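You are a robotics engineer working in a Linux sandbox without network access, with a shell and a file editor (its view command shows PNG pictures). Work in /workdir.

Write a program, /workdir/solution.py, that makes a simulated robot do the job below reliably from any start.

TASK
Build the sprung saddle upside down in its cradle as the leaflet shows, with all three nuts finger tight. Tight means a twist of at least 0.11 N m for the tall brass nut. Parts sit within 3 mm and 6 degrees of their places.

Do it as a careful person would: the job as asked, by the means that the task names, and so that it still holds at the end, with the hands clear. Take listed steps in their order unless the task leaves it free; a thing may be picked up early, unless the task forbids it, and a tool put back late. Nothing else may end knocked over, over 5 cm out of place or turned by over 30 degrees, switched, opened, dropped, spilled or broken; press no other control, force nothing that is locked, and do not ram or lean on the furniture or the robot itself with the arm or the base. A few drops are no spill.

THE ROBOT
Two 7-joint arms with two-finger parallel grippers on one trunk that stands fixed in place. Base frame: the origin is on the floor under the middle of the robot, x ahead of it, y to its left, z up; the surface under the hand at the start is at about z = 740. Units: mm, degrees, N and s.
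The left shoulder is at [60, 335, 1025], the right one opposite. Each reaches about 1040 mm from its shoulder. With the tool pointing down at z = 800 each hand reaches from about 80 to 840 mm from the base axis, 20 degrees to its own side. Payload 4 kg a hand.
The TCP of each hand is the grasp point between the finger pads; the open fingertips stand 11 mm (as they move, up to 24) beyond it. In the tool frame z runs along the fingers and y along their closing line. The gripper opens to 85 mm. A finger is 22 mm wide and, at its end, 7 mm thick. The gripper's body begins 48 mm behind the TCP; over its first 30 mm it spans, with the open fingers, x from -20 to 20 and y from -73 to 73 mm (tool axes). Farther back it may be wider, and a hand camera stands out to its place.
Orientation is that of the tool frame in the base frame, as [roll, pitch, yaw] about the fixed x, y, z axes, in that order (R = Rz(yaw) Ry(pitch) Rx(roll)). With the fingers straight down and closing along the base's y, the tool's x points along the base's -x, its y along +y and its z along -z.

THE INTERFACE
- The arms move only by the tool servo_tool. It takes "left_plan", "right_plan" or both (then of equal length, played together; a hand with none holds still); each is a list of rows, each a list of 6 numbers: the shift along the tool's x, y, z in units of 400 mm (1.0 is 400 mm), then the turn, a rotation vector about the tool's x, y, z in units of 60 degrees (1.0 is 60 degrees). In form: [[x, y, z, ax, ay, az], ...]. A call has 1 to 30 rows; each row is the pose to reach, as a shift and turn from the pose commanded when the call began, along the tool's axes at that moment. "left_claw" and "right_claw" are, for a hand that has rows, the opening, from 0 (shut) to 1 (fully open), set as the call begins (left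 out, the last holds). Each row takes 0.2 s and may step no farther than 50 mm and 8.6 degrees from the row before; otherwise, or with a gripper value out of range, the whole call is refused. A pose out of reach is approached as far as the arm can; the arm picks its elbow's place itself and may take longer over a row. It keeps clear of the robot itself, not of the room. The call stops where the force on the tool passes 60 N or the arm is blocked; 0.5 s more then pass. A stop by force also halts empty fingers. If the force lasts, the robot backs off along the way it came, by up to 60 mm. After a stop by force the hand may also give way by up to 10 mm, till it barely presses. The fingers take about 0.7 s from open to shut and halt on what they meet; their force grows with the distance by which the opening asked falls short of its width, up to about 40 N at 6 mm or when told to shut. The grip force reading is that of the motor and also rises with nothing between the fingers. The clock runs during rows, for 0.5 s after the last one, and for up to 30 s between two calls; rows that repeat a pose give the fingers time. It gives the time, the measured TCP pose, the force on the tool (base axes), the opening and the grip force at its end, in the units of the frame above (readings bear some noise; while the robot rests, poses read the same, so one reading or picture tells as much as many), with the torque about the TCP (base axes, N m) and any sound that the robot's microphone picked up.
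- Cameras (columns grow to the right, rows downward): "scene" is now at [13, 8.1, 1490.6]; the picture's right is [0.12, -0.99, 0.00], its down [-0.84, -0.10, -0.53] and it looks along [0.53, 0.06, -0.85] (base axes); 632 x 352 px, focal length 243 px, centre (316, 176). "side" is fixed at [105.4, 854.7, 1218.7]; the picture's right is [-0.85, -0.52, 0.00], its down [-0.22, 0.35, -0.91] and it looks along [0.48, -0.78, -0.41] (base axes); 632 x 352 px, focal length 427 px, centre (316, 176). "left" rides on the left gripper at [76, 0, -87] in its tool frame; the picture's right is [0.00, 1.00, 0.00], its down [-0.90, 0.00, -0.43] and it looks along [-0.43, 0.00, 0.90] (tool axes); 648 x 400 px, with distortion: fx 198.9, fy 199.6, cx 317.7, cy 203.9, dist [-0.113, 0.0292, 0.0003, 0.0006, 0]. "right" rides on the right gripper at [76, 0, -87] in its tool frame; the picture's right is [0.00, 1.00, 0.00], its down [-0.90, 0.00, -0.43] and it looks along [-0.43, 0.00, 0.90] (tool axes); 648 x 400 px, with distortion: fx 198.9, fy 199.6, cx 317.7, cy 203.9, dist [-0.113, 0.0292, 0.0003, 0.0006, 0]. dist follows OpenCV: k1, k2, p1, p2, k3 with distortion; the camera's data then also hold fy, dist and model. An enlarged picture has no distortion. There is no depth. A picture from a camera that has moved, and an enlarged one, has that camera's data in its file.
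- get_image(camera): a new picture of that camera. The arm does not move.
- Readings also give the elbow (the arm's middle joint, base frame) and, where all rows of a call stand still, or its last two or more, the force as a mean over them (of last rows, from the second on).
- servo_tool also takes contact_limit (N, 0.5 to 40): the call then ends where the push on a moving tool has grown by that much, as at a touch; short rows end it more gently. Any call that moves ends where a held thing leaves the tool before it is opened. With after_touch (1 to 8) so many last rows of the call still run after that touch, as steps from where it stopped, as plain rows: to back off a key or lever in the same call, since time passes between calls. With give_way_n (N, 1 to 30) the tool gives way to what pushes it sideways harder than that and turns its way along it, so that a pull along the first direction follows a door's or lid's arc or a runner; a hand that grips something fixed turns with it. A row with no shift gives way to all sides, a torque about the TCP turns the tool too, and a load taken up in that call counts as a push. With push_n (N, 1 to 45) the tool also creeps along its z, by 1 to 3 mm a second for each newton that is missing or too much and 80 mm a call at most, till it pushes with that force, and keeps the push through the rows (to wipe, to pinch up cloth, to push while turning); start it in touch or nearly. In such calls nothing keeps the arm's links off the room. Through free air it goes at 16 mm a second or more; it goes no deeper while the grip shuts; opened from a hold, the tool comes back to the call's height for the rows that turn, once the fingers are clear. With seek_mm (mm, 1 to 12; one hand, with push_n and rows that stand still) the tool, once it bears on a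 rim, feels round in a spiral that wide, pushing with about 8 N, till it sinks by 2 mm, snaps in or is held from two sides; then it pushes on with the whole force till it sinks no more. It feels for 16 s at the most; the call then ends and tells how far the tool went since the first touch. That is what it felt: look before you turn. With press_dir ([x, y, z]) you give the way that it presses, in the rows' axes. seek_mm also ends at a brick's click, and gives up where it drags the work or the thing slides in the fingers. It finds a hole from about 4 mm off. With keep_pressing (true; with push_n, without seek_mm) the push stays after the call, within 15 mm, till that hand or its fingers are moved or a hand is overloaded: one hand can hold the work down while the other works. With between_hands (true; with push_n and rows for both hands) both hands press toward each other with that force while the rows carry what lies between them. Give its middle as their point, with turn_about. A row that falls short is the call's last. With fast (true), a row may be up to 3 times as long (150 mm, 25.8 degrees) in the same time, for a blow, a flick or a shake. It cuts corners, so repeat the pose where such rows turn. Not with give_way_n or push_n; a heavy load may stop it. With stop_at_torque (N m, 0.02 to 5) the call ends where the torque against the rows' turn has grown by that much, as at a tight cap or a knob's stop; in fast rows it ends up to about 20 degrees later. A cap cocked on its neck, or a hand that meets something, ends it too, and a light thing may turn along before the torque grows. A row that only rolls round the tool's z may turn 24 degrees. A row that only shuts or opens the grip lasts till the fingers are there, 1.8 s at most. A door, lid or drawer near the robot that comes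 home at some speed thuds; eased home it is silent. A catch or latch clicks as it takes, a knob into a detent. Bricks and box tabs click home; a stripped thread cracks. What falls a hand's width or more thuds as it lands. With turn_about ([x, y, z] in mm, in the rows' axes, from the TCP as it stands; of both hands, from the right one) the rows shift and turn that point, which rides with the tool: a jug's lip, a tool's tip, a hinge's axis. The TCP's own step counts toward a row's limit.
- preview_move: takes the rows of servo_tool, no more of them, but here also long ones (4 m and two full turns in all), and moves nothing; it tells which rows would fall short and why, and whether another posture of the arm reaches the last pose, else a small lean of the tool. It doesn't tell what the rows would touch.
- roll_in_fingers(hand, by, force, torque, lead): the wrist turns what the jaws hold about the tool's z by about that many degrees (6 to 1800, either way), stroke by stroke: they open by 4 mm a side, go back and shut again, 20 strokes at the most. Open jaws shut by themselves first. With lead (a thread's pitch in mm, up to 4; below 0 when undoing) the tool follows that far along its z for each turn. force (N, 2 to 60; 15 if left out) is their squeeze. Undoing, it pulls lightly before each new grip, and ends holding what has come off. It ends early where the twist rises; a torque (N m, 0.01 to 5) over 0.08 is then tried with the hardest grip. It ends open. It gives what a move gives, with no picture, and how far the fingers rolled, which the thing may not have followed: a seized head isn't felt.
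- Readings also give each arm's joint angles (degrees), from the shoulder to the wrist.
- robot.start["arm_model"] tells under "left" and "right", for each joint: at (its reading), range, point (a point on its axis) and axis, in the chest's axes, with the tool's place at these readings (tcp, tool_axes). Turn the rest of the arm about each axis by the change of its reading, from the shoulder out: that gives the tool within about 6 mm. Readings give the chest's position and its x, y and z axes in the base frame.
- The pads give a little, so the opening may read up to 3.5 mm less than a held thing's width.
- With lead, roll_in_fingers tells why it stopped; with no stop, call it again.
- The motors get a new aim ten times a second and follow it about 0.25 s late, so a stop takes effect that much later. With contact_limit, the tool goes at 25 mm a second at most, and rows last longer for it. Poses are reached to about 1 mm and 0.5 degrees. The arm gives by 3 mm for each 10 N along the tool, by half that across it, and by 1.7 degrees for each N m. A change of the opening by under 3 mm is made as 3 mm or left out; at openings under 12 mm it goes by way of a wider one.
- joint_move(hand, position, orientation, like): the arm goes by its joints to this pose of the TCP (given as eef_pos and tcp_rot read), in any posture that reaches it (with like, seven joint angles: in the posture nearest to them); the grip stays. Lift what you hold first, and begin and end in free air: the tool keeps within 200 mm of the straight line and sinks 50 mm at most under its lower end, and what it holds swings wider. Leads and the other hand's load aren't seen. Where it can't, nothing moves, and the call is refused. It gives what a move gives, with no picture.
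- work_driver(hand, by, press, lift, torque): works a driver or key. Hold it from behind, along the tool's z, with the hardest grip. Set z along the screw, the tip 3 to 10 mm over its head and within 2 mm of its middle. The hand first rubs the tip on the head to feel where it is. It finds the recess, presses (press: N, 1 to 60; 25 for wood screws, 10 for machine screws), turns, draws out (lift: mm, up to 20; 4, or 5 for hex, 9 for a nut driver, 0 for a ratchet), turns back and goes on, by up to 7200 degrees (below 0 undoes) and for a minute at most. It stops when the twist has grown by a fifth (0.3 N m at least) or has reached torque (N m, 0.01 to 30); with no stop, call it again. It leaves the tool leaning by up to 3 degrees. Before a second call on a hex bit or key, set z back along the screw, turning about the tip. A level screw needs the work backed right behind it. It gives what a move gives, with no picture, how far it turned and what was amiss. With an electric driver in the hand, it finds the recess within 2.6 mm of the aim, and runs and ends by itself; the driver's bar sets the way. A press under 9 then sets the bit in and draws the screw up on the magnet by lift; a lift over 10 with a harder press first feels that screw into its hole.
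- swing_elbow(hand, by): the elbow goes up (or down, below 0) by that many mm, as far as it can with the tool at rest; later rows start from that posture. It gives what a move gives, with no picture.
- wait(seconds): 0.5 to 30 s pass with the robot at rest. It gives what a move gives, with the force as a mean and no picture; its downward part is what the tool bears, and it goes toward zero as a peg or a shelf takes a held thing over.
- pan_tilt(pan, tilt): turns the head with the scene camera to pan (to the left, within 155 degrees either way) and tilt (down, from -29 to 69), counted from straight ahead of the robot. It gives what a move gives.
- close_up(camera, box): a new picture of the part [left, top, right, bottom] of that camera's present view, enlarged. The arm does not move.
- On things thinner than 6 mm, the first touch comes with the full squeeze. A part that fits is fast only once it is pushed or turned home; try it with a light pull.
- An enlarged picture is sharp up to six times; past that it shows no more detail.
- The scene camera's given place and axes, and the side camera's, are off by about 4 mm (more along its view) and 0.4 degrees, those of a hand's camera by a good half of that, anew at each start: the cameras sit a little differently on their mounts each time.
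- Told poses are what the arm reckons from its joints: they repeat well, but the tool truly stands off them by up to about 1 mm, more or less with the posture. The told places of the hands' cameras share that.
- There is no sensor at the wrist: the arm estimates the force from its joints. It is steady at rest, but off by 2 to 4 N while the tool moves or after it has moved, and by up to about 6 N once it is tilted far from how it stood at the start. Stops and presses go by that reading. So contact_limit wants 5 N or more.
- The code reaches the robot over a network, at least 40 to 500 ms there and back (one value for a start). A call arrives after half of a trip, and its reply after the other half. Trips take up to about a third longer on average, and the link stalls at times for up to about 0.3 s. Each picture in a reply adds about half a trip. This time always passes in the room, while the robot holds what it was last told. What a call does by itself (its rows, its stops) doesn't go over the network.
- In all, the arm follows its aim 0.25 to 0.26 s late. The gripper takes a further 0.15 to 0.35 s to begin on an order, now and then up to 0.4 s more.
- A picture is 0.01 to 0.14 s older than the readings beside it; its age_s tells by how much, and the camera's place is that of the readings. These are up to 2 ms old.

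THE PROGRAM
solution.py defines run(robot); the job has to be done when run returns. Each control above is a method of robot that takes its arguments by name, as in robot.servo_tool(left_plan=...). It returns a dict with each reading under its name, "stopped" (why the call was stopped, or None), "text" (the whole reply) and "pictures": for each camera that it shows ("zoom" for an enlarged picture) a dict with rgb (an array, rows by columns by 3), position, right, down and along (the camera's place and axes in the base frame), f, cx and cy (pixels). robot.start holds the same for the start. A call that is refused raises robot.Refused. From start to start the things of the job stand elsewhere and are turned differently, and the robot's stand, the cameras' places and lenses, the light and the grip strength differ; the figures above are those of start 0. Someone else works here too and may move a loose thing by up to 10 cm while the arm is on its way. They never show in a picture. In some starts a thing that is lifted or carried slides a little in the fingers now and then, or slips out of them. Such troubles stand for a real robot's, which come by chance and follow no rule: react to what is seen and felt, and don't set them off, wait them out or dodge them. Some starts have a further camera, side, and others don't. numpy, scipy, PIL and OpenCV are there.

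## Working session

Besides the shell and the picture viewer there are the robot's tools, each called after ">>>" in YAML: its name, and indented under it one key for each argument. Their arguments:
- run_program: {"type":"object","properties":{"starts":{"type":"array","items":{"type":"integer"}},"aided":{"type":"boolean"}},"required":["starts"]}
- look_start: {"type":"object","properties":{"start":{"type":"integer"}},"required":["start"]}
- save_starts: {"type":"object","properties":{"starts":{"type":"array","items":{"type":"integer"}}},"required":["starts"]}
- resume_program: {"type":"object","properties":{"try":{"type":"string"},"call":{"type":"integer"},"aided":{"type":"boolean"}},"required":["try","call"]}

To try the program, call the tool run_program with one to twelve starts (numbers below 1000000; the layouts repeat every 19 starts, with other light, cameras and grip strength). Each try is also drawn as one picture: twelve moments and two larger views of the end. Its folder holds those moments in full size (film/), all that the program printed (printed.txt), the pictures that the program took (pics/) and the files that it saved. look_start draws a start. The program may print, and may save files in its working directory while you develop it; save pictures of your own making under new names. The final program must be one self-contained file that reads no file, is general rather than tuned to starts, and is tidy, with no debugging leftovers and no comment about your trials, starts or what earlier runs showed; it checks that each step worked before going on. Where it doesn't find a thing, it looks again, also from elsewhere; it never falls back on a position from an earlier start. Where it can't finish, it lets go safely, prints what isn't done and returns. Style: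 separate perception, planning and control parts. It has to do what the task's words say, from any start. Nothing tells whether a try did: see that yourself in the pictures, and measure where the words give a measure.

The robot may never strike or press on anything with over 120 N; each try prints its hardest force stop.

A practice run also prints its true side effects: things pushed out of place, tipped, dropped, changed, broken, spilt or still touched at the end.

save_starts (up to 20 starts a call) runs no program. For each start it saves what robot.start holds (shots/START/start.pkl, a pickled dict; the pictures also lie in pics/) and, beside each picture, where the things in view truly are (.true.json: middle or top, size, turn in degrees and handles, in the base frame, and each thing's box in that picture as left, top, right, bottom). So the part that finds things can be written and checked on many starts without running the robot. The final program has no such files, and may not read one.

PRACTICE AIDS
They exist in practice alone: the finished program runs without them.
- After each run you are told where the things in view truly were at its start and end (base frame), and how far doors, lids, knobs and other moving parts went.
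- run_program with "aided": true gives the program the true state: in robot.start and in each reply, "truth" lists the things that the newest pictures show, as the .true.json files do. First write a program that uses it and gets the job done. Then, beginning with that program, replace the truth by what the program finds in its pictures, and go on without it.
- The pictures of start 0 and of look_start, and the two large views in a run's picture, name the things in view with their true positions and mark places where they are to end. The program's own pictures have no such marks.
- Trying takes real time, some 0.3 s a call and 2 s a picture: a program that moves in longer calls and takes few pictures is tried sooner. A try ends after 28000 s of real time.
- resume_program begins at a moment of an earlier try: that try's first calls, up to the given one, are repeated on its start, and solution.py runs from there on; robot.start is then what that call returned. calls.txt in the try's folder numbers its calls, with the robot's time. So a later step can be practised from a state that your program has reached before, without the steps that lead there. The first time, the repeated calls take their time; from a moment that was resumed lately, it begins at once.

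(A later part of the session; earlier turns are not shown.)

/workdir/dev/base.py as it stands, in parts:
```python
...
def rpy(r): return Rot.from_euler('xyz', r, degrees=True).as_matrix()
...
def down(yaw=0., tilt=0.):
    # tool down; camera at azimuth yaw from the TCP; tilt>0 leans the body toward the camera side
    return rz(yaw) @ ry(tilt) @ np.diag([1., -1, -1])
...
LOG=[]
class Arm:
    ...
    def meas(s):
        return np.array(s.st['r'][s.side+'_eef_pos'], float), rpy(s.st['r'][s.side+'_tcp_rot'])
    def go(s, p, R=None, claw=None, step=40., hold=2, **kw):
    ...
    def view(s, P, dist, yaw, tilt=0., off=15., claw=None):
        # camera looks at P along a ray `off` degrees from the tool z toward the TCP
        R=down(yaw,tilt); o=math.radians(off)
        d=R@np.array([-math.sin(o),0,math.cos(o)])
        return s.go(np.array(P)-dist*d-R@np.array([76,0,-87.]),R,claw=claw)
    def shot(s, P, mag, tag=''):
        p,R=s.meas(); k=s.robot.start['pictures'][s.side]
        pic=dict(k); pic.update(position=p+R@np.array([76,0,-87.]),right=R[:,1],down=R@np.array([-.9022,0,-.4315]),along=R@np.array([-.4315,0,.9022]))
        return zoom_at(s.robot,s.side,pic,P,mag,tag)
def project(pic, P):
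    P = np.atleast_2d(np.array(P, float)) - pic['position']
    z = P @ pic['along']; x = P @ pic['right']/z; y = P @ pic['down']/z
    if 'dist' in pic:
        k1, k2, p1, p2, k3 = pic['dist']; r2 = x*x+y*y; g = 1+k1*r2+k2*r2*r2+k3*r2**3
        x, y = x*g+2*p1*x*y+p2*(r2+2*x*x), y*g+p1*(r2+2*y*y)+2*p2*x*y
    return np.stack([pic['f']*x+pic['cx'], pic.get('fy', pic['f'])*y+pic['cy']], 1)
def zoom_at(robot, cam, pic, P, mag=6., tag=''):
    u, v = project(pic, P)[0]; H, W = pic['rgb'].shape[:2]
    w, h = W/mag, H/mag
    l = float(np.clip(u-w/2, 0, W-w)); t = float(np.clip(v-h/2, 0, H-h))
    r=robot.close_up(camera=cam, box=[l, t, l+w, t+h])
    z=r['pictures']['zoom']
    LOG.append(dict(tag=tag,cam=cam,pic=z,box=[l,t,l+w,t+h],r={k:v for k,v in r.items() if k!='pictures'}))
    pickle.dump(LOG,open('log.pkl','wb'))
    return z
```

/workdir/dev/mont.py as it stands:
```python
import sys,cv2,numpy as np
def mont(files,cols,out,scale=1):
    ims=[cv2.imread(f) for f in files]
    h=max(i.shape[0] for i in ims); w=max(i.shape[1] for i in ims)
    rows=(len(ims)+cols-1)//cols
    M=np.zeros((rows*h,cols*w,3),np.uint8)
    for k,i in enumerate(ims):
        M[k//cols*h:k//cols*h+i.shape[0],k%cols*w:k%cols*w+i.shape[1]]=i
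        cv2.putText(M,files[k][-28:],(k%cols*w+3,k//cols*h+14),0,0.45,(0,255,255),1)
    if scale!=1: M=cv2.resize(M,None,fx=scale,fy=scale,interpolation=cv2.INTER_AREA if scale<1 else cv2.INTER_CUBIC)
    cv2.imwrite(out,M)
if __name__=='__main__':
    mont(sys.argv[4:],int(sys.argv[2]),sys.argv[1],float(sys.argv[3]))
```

```bash
cd /workdir; ls runs/004_start1; python3 dev/mont.py dev/m1.png 3 1 runs/004_start1/pics/*zoom.png; python3 -c "
import pickle,numpy as np,sys
sys.path.insert(0,'dev')
from base import *
for e in pickle.load(open('runs/004_start1/log.pkl','rb')):
    p=e['pic']; r=e['r']; R=rpy(r['right_tcp_rot'])
    print(e['box'],p['f'],p['cx'],p['cy'],R.T@(p['position']-r['right_eef_pos']),R.T@p['along'],R.T@p['right'],p['rgb'].shape)
"
```

```text
calls.txt
film
film.png
log.pkl
pics
printed.txt
solution.pyTraceback (most recent call last):
  File "<string>", line 6, in <module>
    p=e['pic']; r=e['r']; R=rpy(r['right_tcp_rot'])
                                ~^^^^^^^^^^^^^^^^^
KeyError: 'right_tcp_rot'
```

View /workdir/dev/m1.png

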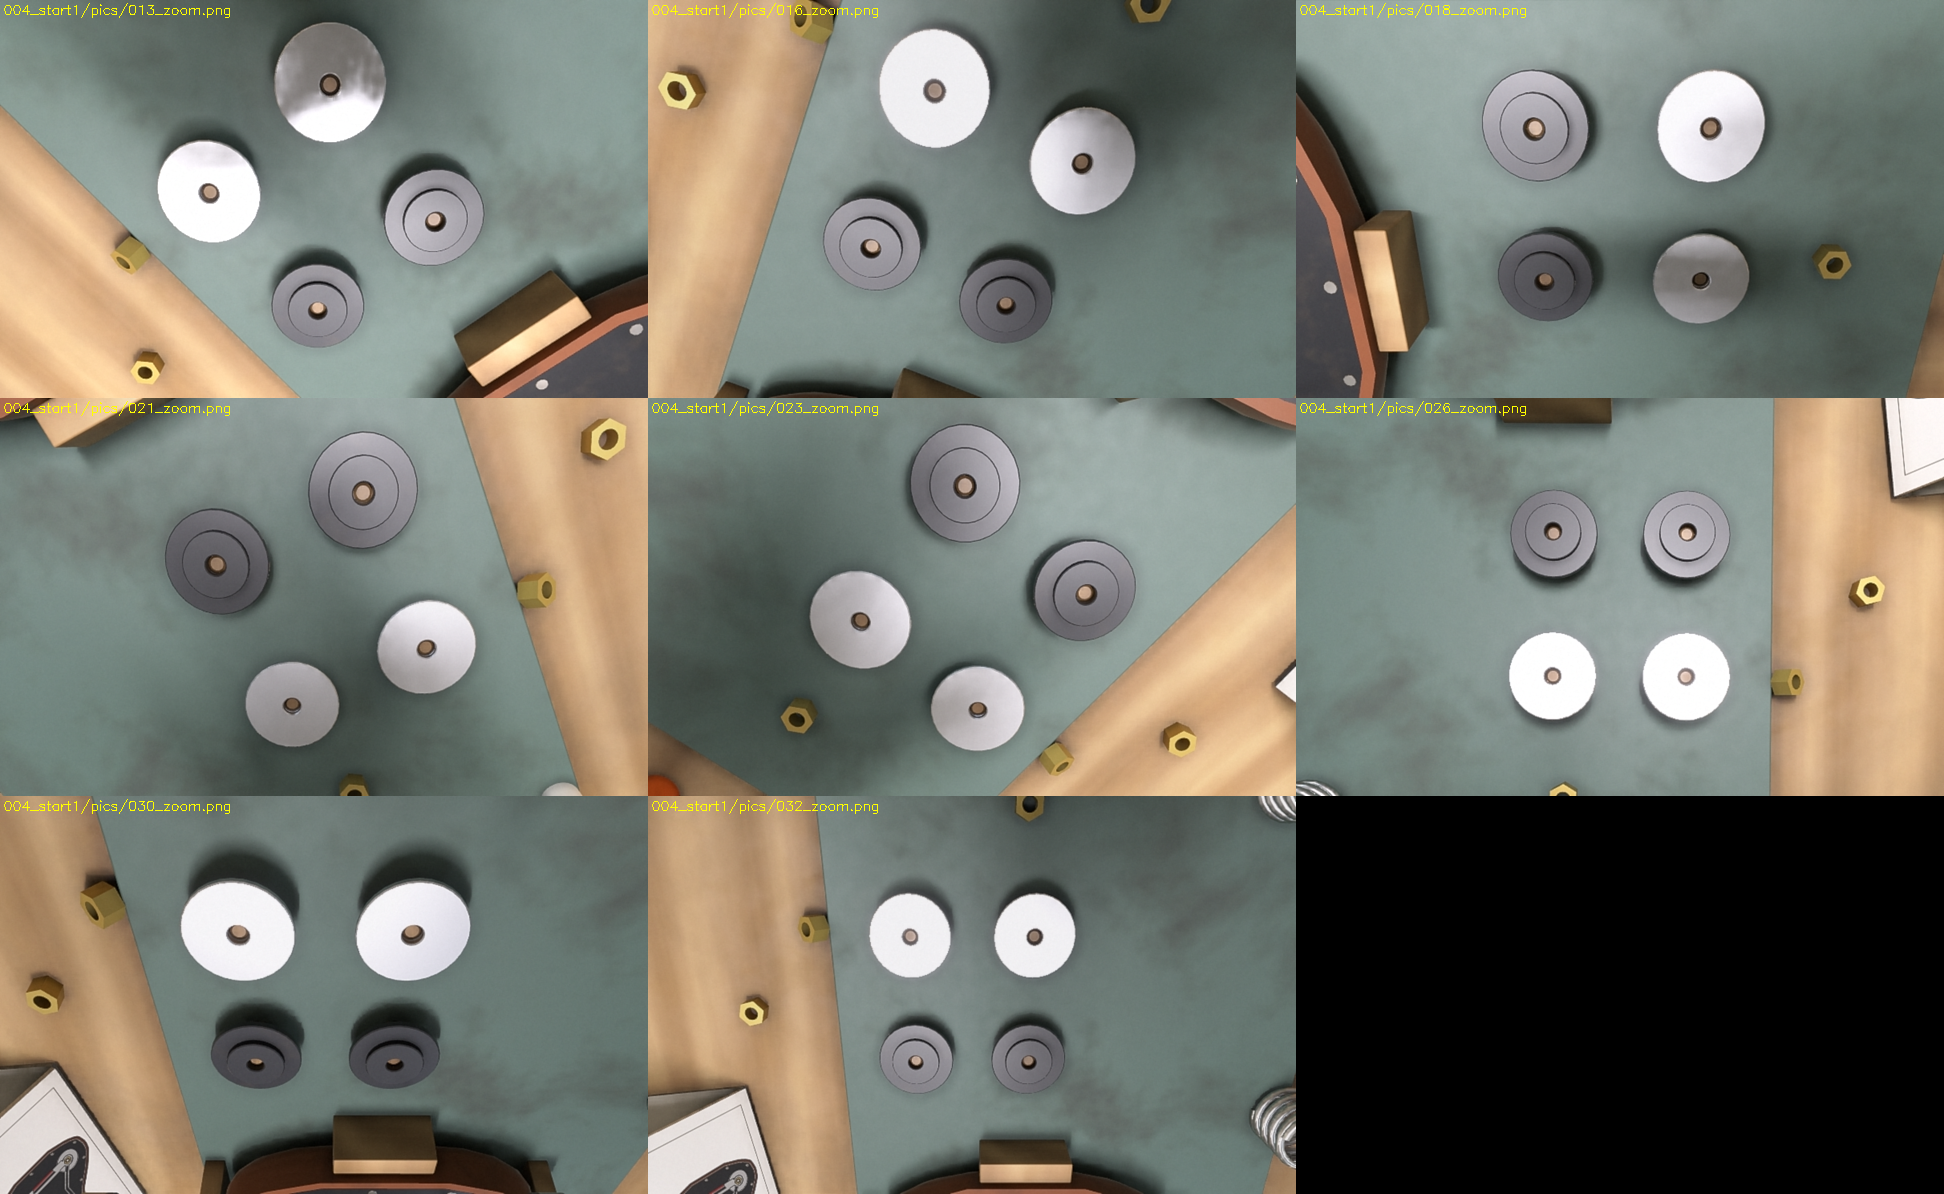

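```bash
cd /workdir; python3 - <<'E'
s=open('dev/base.py').read()
s=s.replace("return zoom_at(s.robot,s.side,pic,P,mag,tag)","z=zoom_at(s.robot,s.side,pic,P,mag,tag); LOG[-1]['r']={k:v for k,v in s.st['r'].items() if k!='pictures'}; pickle.dump(LOG,open('log.pkl','wb')); return z")
s=s.replace("""    pickle.dump(LOG,open('log.pkl','wb'))
    return z""","    return z")
open('dev/base.py','w').write(s)
E
cat dev/base.py > solution.py; cat >> solution.py <<'E'
def run(robot):
    st={'r':robot.start}
    T={t['name']:t for t in robot.start['truth']}
    B=np.array(T['saddle job board']['centre'][:2]+[749.])
    L=Arm(robot,'left',st); R=Arm(robot,'right',st)
    def fingers(A):
        for claw in (1,0.5,0):
            p,Q=A.meas(); A.go(p,claw=claw,hold=6); p,Q=A.meas()
            A.shot(p+Q@[0,0,10],3,'fingers')
        A.go(p,claw=1,hold=4)
    def elbow(A):
        try:
            st['r']=robot.swing_elbow(hand=A.side,by=150); print(st['r']['text'][-300:], st['r'][A.side+'_joint angles'])
        except robot.Refused as e: print('refused',e)
    L.go([400,400,1100],down(90))
    p,_=R.meas(); R.go(p,down(-90))
    C=B+[65,-247,15]
    for yaw,tilt,dist in ((-120,0,260),(-40,0,260),(40,0,260),(120,0,260)):
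        R.view(C,dist,yaw,tilt)
        R.shot(C,3.,'discs')
        if yaw==40: fingers(R)
    elbow(R)
    S=[B+[-25,-70,109],B+[85,-70,109]]
    for yaw in (90,0,-90):
        R.view(B+[30,-70,109],200,yaw,0,off=25)
        for s in S: R.shot(s-[0,0,10],6,'stud')
        R.shot(B+[30,-50,60],2,'saddle')
    R.go([420,-350,1050],down(-90))
    for yaw in (120,40,-40,-120):
        L.view(B+[30,100,75],200,yaw,0,off=25)
        L.shot(B+[30,100,65],6,'nose')
        L.view(B+[-20,300,40],290,yaw,0,off=15)
        L.shot(B+[-20,300,40],2.,'frame')
        if yaw==40: fingers(L)
    elbow(L)
    for yaw,tilt in ((90,25),(0,15)):
        L.view(B+[-20,385,30],200,yaw,tilt,off=25)
        L.shot(B+[-20,385,30],2.5,'bracket')
        L.view(B+[-20,245,30],250,yaw,tilt,off=25)
        L.shot(B+[-20,245,30],2.2,'frame')
    # the right gripper seen from the left camera
    L.go([400,130,1020],down(90,60))
    for yaw,claw in ((0,1),(0,0.17),(-90,0.17)):
        R.go([400,-70,1020],down(yaw),claw=claw,hold=6)
        L.shot([400,-70,1070],1.6,'gripper')
E
```

```text
(no output)
```

>>> run_program:
  starts: [4]
  aided: true

```text
start 4: the program ran to its end; ended at 151 s after 74 calls; force stops 0; side effects: none; picture: runs/005_start4/film.png
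truly, at the start (base frame, mm): black spring seat middle [575.0, -115.0, 765.0], turned -90.0 degrees; orange buffer middle [619.0, -247.0, 767.0], turned -140.0 degrees; chrome coil spring middle [357.0, -66.0, 772.0], turned 51.0 degrees; silver spring cap middle [575.0, -190.0, 764.0], turned -90.0 degrees; black spring seat middle [505.0, -115.0, 765.0], turned -90.0 degrees; orange buffer middle [413.0, -127.0, 767.0], turned 45.0 degrees; chrome coil spring middle [439.0, -350.0, 763.0], turned 21.0 degrees; silver spring cap middle [505.0, -190.0, 764.0], turned -90.0 degrees; white nose bush middle [357.0, -6.0, 760.0], turned -129.0 degrees; black rail frame middle [450.0, 340.0, 780.0], turned 0.0 degrees; red reflector bracket middle [455.0, 480.0, 778.0], turned -90.0 degrees; tall brass nut middle [766.0, -187.0, 745.0], turned -100.0 degrees; tall brass nut middle [427.0, -216.0, 754.0], turned -144.0 degrees; tall brass nut middle [368.0, -152.0, 754.0], turned -99.0 degrees; brown saddle top middle [505.0, 95.0, 803.0], turned -90.0 degrees; saddle job board middle [475.0, 95.0, 768.0], turned -90.0 degrees
truly, at the end (base frame, mm): black spring seat middle [575.0, -115.0, 765.0], turned -90.0 degrees; orange buffer middle [619.0, -247.0, 767.0], turned -140.0 degrees; chrome coil spring middle [357.0, -66.0, 772.0], turned 51.0 degrees; silver spring cap middle [575.0, -190.0, 764.0], turned -90.0 degrees; black spring seat middle [505.0, -115.0, 765.0], turned -90.0 degrees; orange buffer middle [413.0, -127.0, 767.0], turned 45.0 degrees; chrome coil spring middle [439.0, -350.0, 763.0], turned 21.0 degrees; silver spring cap middle [505.0, -190.0, 764.0], turned -90.0 degrees; white nose bush middle [357.0, -6.0, 760.0], turned -129.0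 degrees; black rail frame middle [450.0, 340.0, 780.0], turned 0.0 degrees; red reflector bracket middle [455.0, 480.0, 778.0], turned -90.0 degrees; tall brass nut middle [766.0, -187.0, 745.0], turned -100.0 degrees; tall brass nut middle [427.0, -216.0, 754.0], turned -144.0 degrees; tall brass nut middle [368.0, -152.0, 754.0], turned -99.0 degrees; brown saddle top middle [505.0, 95.0, 803.0], turned -90.0 degrees; saddle job board middle [475.0, 95.0, 768.0], turned -90.0 degrees
0.24 -0.33 -0.1 ] [7.7, 29.4, -12.0, 92.9, 6.8, 58.0, -61.7] F [0.9, 1.9, -0.8] w 85.2
left t 81.5 err [-1.08 -0.69  0.58] [ 0.22  0.05 -0.1 ] [-15.6, 16.3, -8.2, 99.7, 2.8, 64.2, -33.3] F [1.3, 0.1, -0.6] w 85.2
left t 84.5 err [ 0.1 -0.1 -0.1] [0. 0. 0.] [-15.6, 16.3, -8.2, 99.7, 2.8, 64.2, -33.4] F [1.2, 0.1, -0.6] w 85.2
left t 88.2 err [-0.2  0.   0.3] [0.  0.  0.4] [-15.5, 16.3, -8.1, 99.7, 2.7, 64.3, -33.7] F [0.9, -0.5, -1.6] w 42.5
left t 91.6 err [0. 0. 0.] [0. 0. 0.] [-15.5, 16.3, -8.1, 99.7, 2.7, 64.3, -33.7] F [0.7, -0.5, -1.5] w 0.0
left t 95.2 err [0. 0. 0.] [0. 0. 0.] [-15.5, 16.3, -8.1, 99.7, 2.7, 64.3, -33.7] F [0.7, -0.3, -1.4] w 85.2
left t 98.8 err [-0.03 -0.02  0.34] [ 0.02 -0.28 -0.2 ] [-1.3, 32.2, -28.7, 91.9, 17.3, 60.0, 7.9] F [-0.8, 1.2, -1.6] w 85.2
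left t 101.9 err [-0.18 -0.41  0.18] [0.05 0.22 0.  ] [-32.2, 19.0, -30.1, 98.8, 10.4, 65.2, 39.0] F [0.3, 0.6, -1.2] w 85.2
left t 106.1 err [0.66 0.38 0.04] [-0.31  0.06  0.2 ] [-11.9, 36.7, -47.6, 93.1, 29.2, 63.5, 76.4] F [-0.2, 2.1, -0.2] w 85.2
left t 109.2 err [0.53 0.18 0.88] [ 0.12 -0.19 -0.3 ] [-47.5, 24.9, -53.9, 98.2, 21.8, 67.8, 108.0] F [0.7, 0.7, 0.0] w 85.2
t_moment: [-0.11, 0.2, 0.08]
right_grip_width: 85.2
right_grip_force: 0.0
right_joint angles: [39.2, 9.5, 50.6, 98.6, -7.6, 75.5, -76.8]
right_elbow: [122.1, -288.8, 1438.9]
chest position: [0.1, 0.0, 1024.6]
chest axes: [[1.0, 0.0, 0.0], [0.0, 1.0, 0.0], [0.0, 0.0, 1.0]]
head pan, tilt: [5.5, 56.2] [-34.3, 19.5, -33.1, 98.6, 11.8, 65.2, 118.0]
left t 119.9 err [-1.3   0.14  0.17] [-0.1 -0.   0.2] [-31.0, 40.8, 14.8, 90.3, -29.2, 71.0, -31.5] F [-0.6, -1.2, 0.0] w 85.2
left t 122.5 err [ 0.7  -0.86 -0.47] [-0.  -0.   0.1] [-20.9, 31.8, 13.3, 100.6, -30.6, 66.3, -40.0] F [-0.8, 3.1, -3.2] w 85.2
left t 127.5 err [0.47 0.8  0.26] [ 0.  0. -0.] [-15.9, 40.2, 1.2, 84.5, 3.9, 69.8, 15.2] F [-0.5, -0.9, 1.9] w 85.2
left t 130.4 err [-0.67 -0.2  -0.25] [ 0.1  -0.   -0.03] [-1.7, 38.6, -1.0, 79.6, 0.9, 76.8, 0.5] F [2.4, 2.0, -0.4] w 85.2
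left t 137.1 err [-0.5  0.3 -0.3] [-0.    0.05  0.11] [-13.2, 20.6, -2.1, 120.4, -61.8, 73.0, -40.4] F [0.8, 3.4, -3.7] w 85.2
right t 141.7 err [ 0.1 -0.3  0.1] [-0.   0.  -0.4] [55.6, 18.4, 25.3, 90.6, -8.1, 72.8, -29.4] F [-0.5, -0.1, 0.8] w 85.2
right t 144.6 err [ 0.1  0.6 -0.1] [0.  0.  0.5] [55.5, 18.4, 25.0, 90.5, -8.1, 72.9, -28.7] F [0.6, -0.4, 0.6] w 13.9
right t 149.9 err [ 0.3 -0.4 -0.1] [ 0.   0.1 -0.2] [68.4, 20.8, 44.1, 91.1, -14.9, 74.3, -112.3] F [-0.7, 0.8, 0.5] w 13.9
```

```bash
cd /workdir; python3 - <<'E'
import pickle,cv2,numpy as np
L=pickle.load(open('runs/005_start4/log.pkl','rb'))
for i,e in enumerate(L): print(i,e['tag'],e['cam'],end='; ')
def m(ids,out):
    ims=[cv2.resize(L[i]['pic']['rgb'][:,:,::-1],(648,400)) for i in ids]
    while len(ims)%3: ims.append(ims[0]*0)
    cv2.imwrite(out,np.vstack([np.hstack(ims[k:k+3]) for k in range(0,len(ims),3)]))
n=len(L)
m([3,4,5,7,10,11,n-3,n-2,n-1,n-7,n-6,n-5],'dev/m1.png')
E
```

```text
0 discs right; 1 discs right; 2 discs right; 3 fingers right; 4 fingers right; 5 fingers right; 6 discs right; 7 stud right; 8 stud right; 9 saddle right; 10 stud right; 11 stud right; 12 saddle right; 13 stud right; 14 stud right; 15 saddle right; 16 nose left; 17 frame left; 18 nose left; 19 frame left; 20 fingers left; 21 fingers left; 22 fingers left; 23 nose left; 24 frame left; 25 nose left; 26 frame left; 27 bracket left; 28 frame left; 29 bracket left; 30 frame left; 31 gripper left; 32 gripper left; 33 gripper left; 
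```

View /workdir/dev/m1.png

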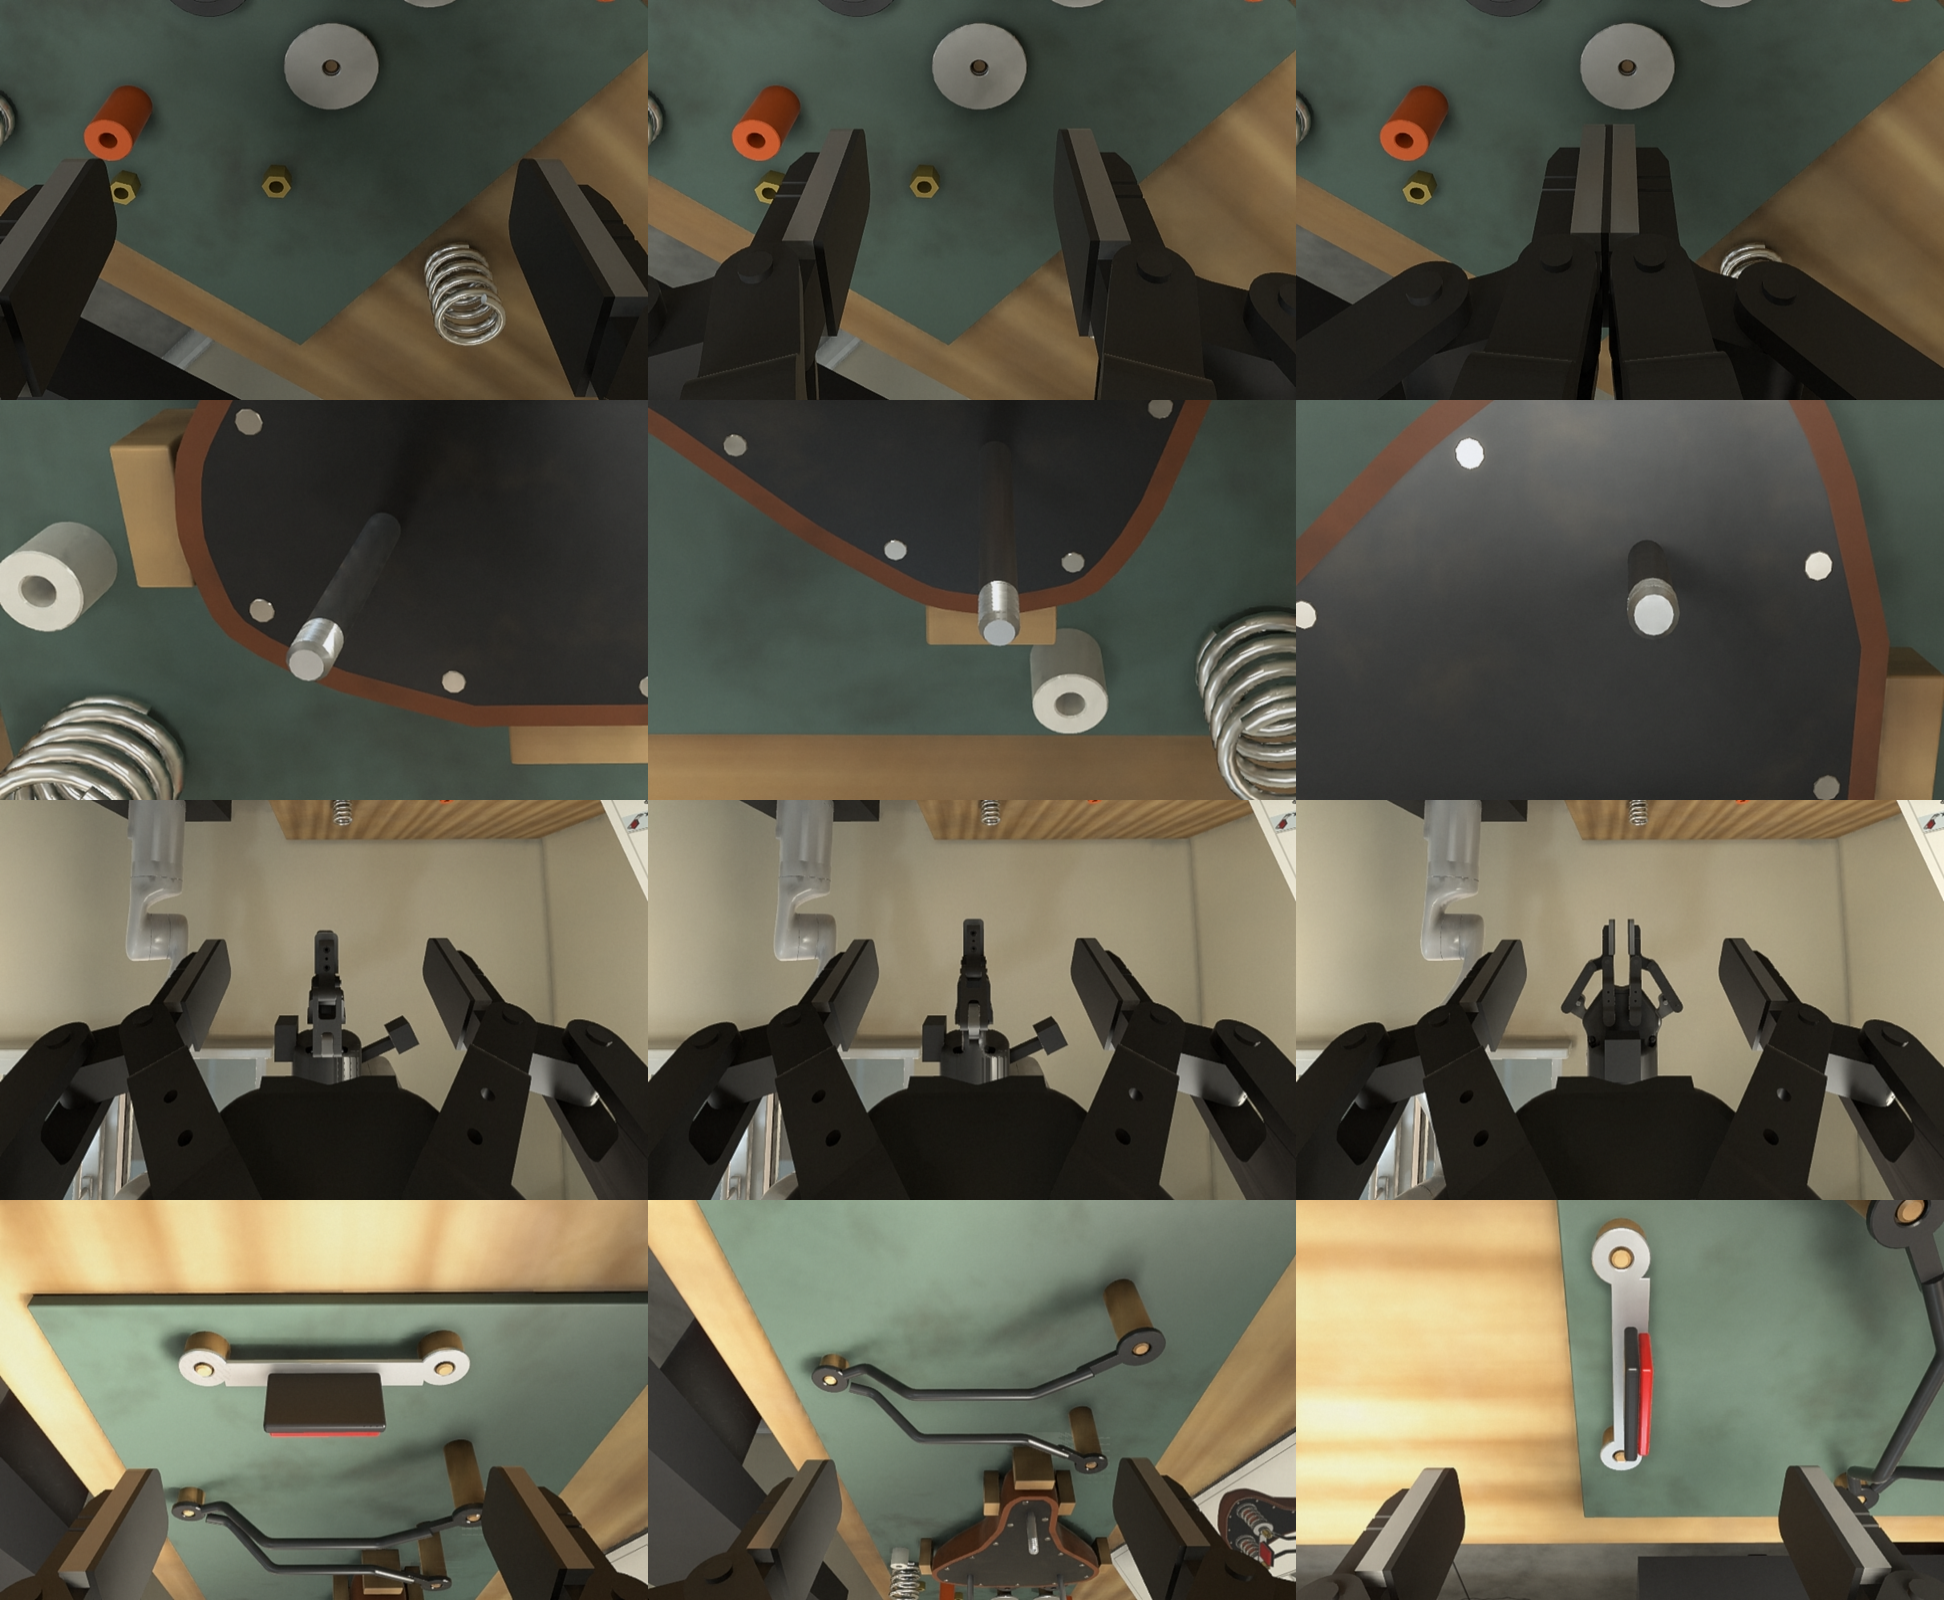

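```bash
cd /workdir; cat > dev/ortho.py <<'E'
import numpy as np, cv2
from base import project
def plane(pic, O, U, V, ur, vr, s=4., grid=10):
    us=np.arange(ur[0],ur[1],1/s); vs=np.arange(vr[0],vr[1],1/s)
    uu,vv=np.meshgrid(us,vs)
    P=np.array(O)+uu[...,None]*np.array(U,float)+vv[...,None]*np.array(V,float)
    px=project(pic,P.reshape(-1,3)).reshape(uu.shape+(2,)).astype(np.float32)
    im=cv2.remap(pic['rgb'][:,:,::-1].copy(),px[...,0]-.5,px[...,1]-.5,cv2.INTER_CUBIC)
    if grid:
        o=im.copy()
        for u in range(int(np.ceil(ur[0]/grid))*grid,int(ur[1]),grid):
            x=int((u-ur[0])*s); cv2.line(o,(x,0),(x,o.shape[0]),(0,255,255),1)
        for v in range(int(np.ceil(vr[0]/grid))*grid,int(vr[1]),grid):
            y=int((v-vr[0])*s); cv2.line(o,(0,y),(o.shape[1],y),(0,255,255),1)
        im=cv2.addWeighted(im,.75,o,.25,0)
        for u in range(int(np.ceil(ur[0]/grid/2))*grid*2,int(ur[1]),grid*2): cv2.putText(im,str(u),(int((u-ur[0])*s),10),0,.35,(0,0,255))
        for v in range(int(np.ceil(vr[0]/grid/2))*grid*2,int(vr[1]),grid*2): cv2.putText(im,str(v),(0,int((v-vr[0])*s)),0,.35,(0,0,255))
    return im
E
cd dev; python3 - <<'E'
import pickle
from ortho import *
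from base import *
L=pickle.load(open('../runs/005_start4/log.pkl','rb'))
ims=[]
for i,ax in ((31,0),(32,0),(33,1)):
    r=L[i]['r']; p=np.array(r['right_eef_pos']); R=rpy(r['right_tcp_rot'])
    pic=dict(L[i]['pic']); pic['rgb']=(255*(pic['rgb']/255.)**.55).astype(np.uint8)
    ims.append(plane(pic,p,R[:,ax],R[:,2],(-75,110) if ax==0 else (-75,75),(-150,35),3.4))
cv2.imwrite('m1.png',np.hstack(ims))
E
```

```text
(no output)
```

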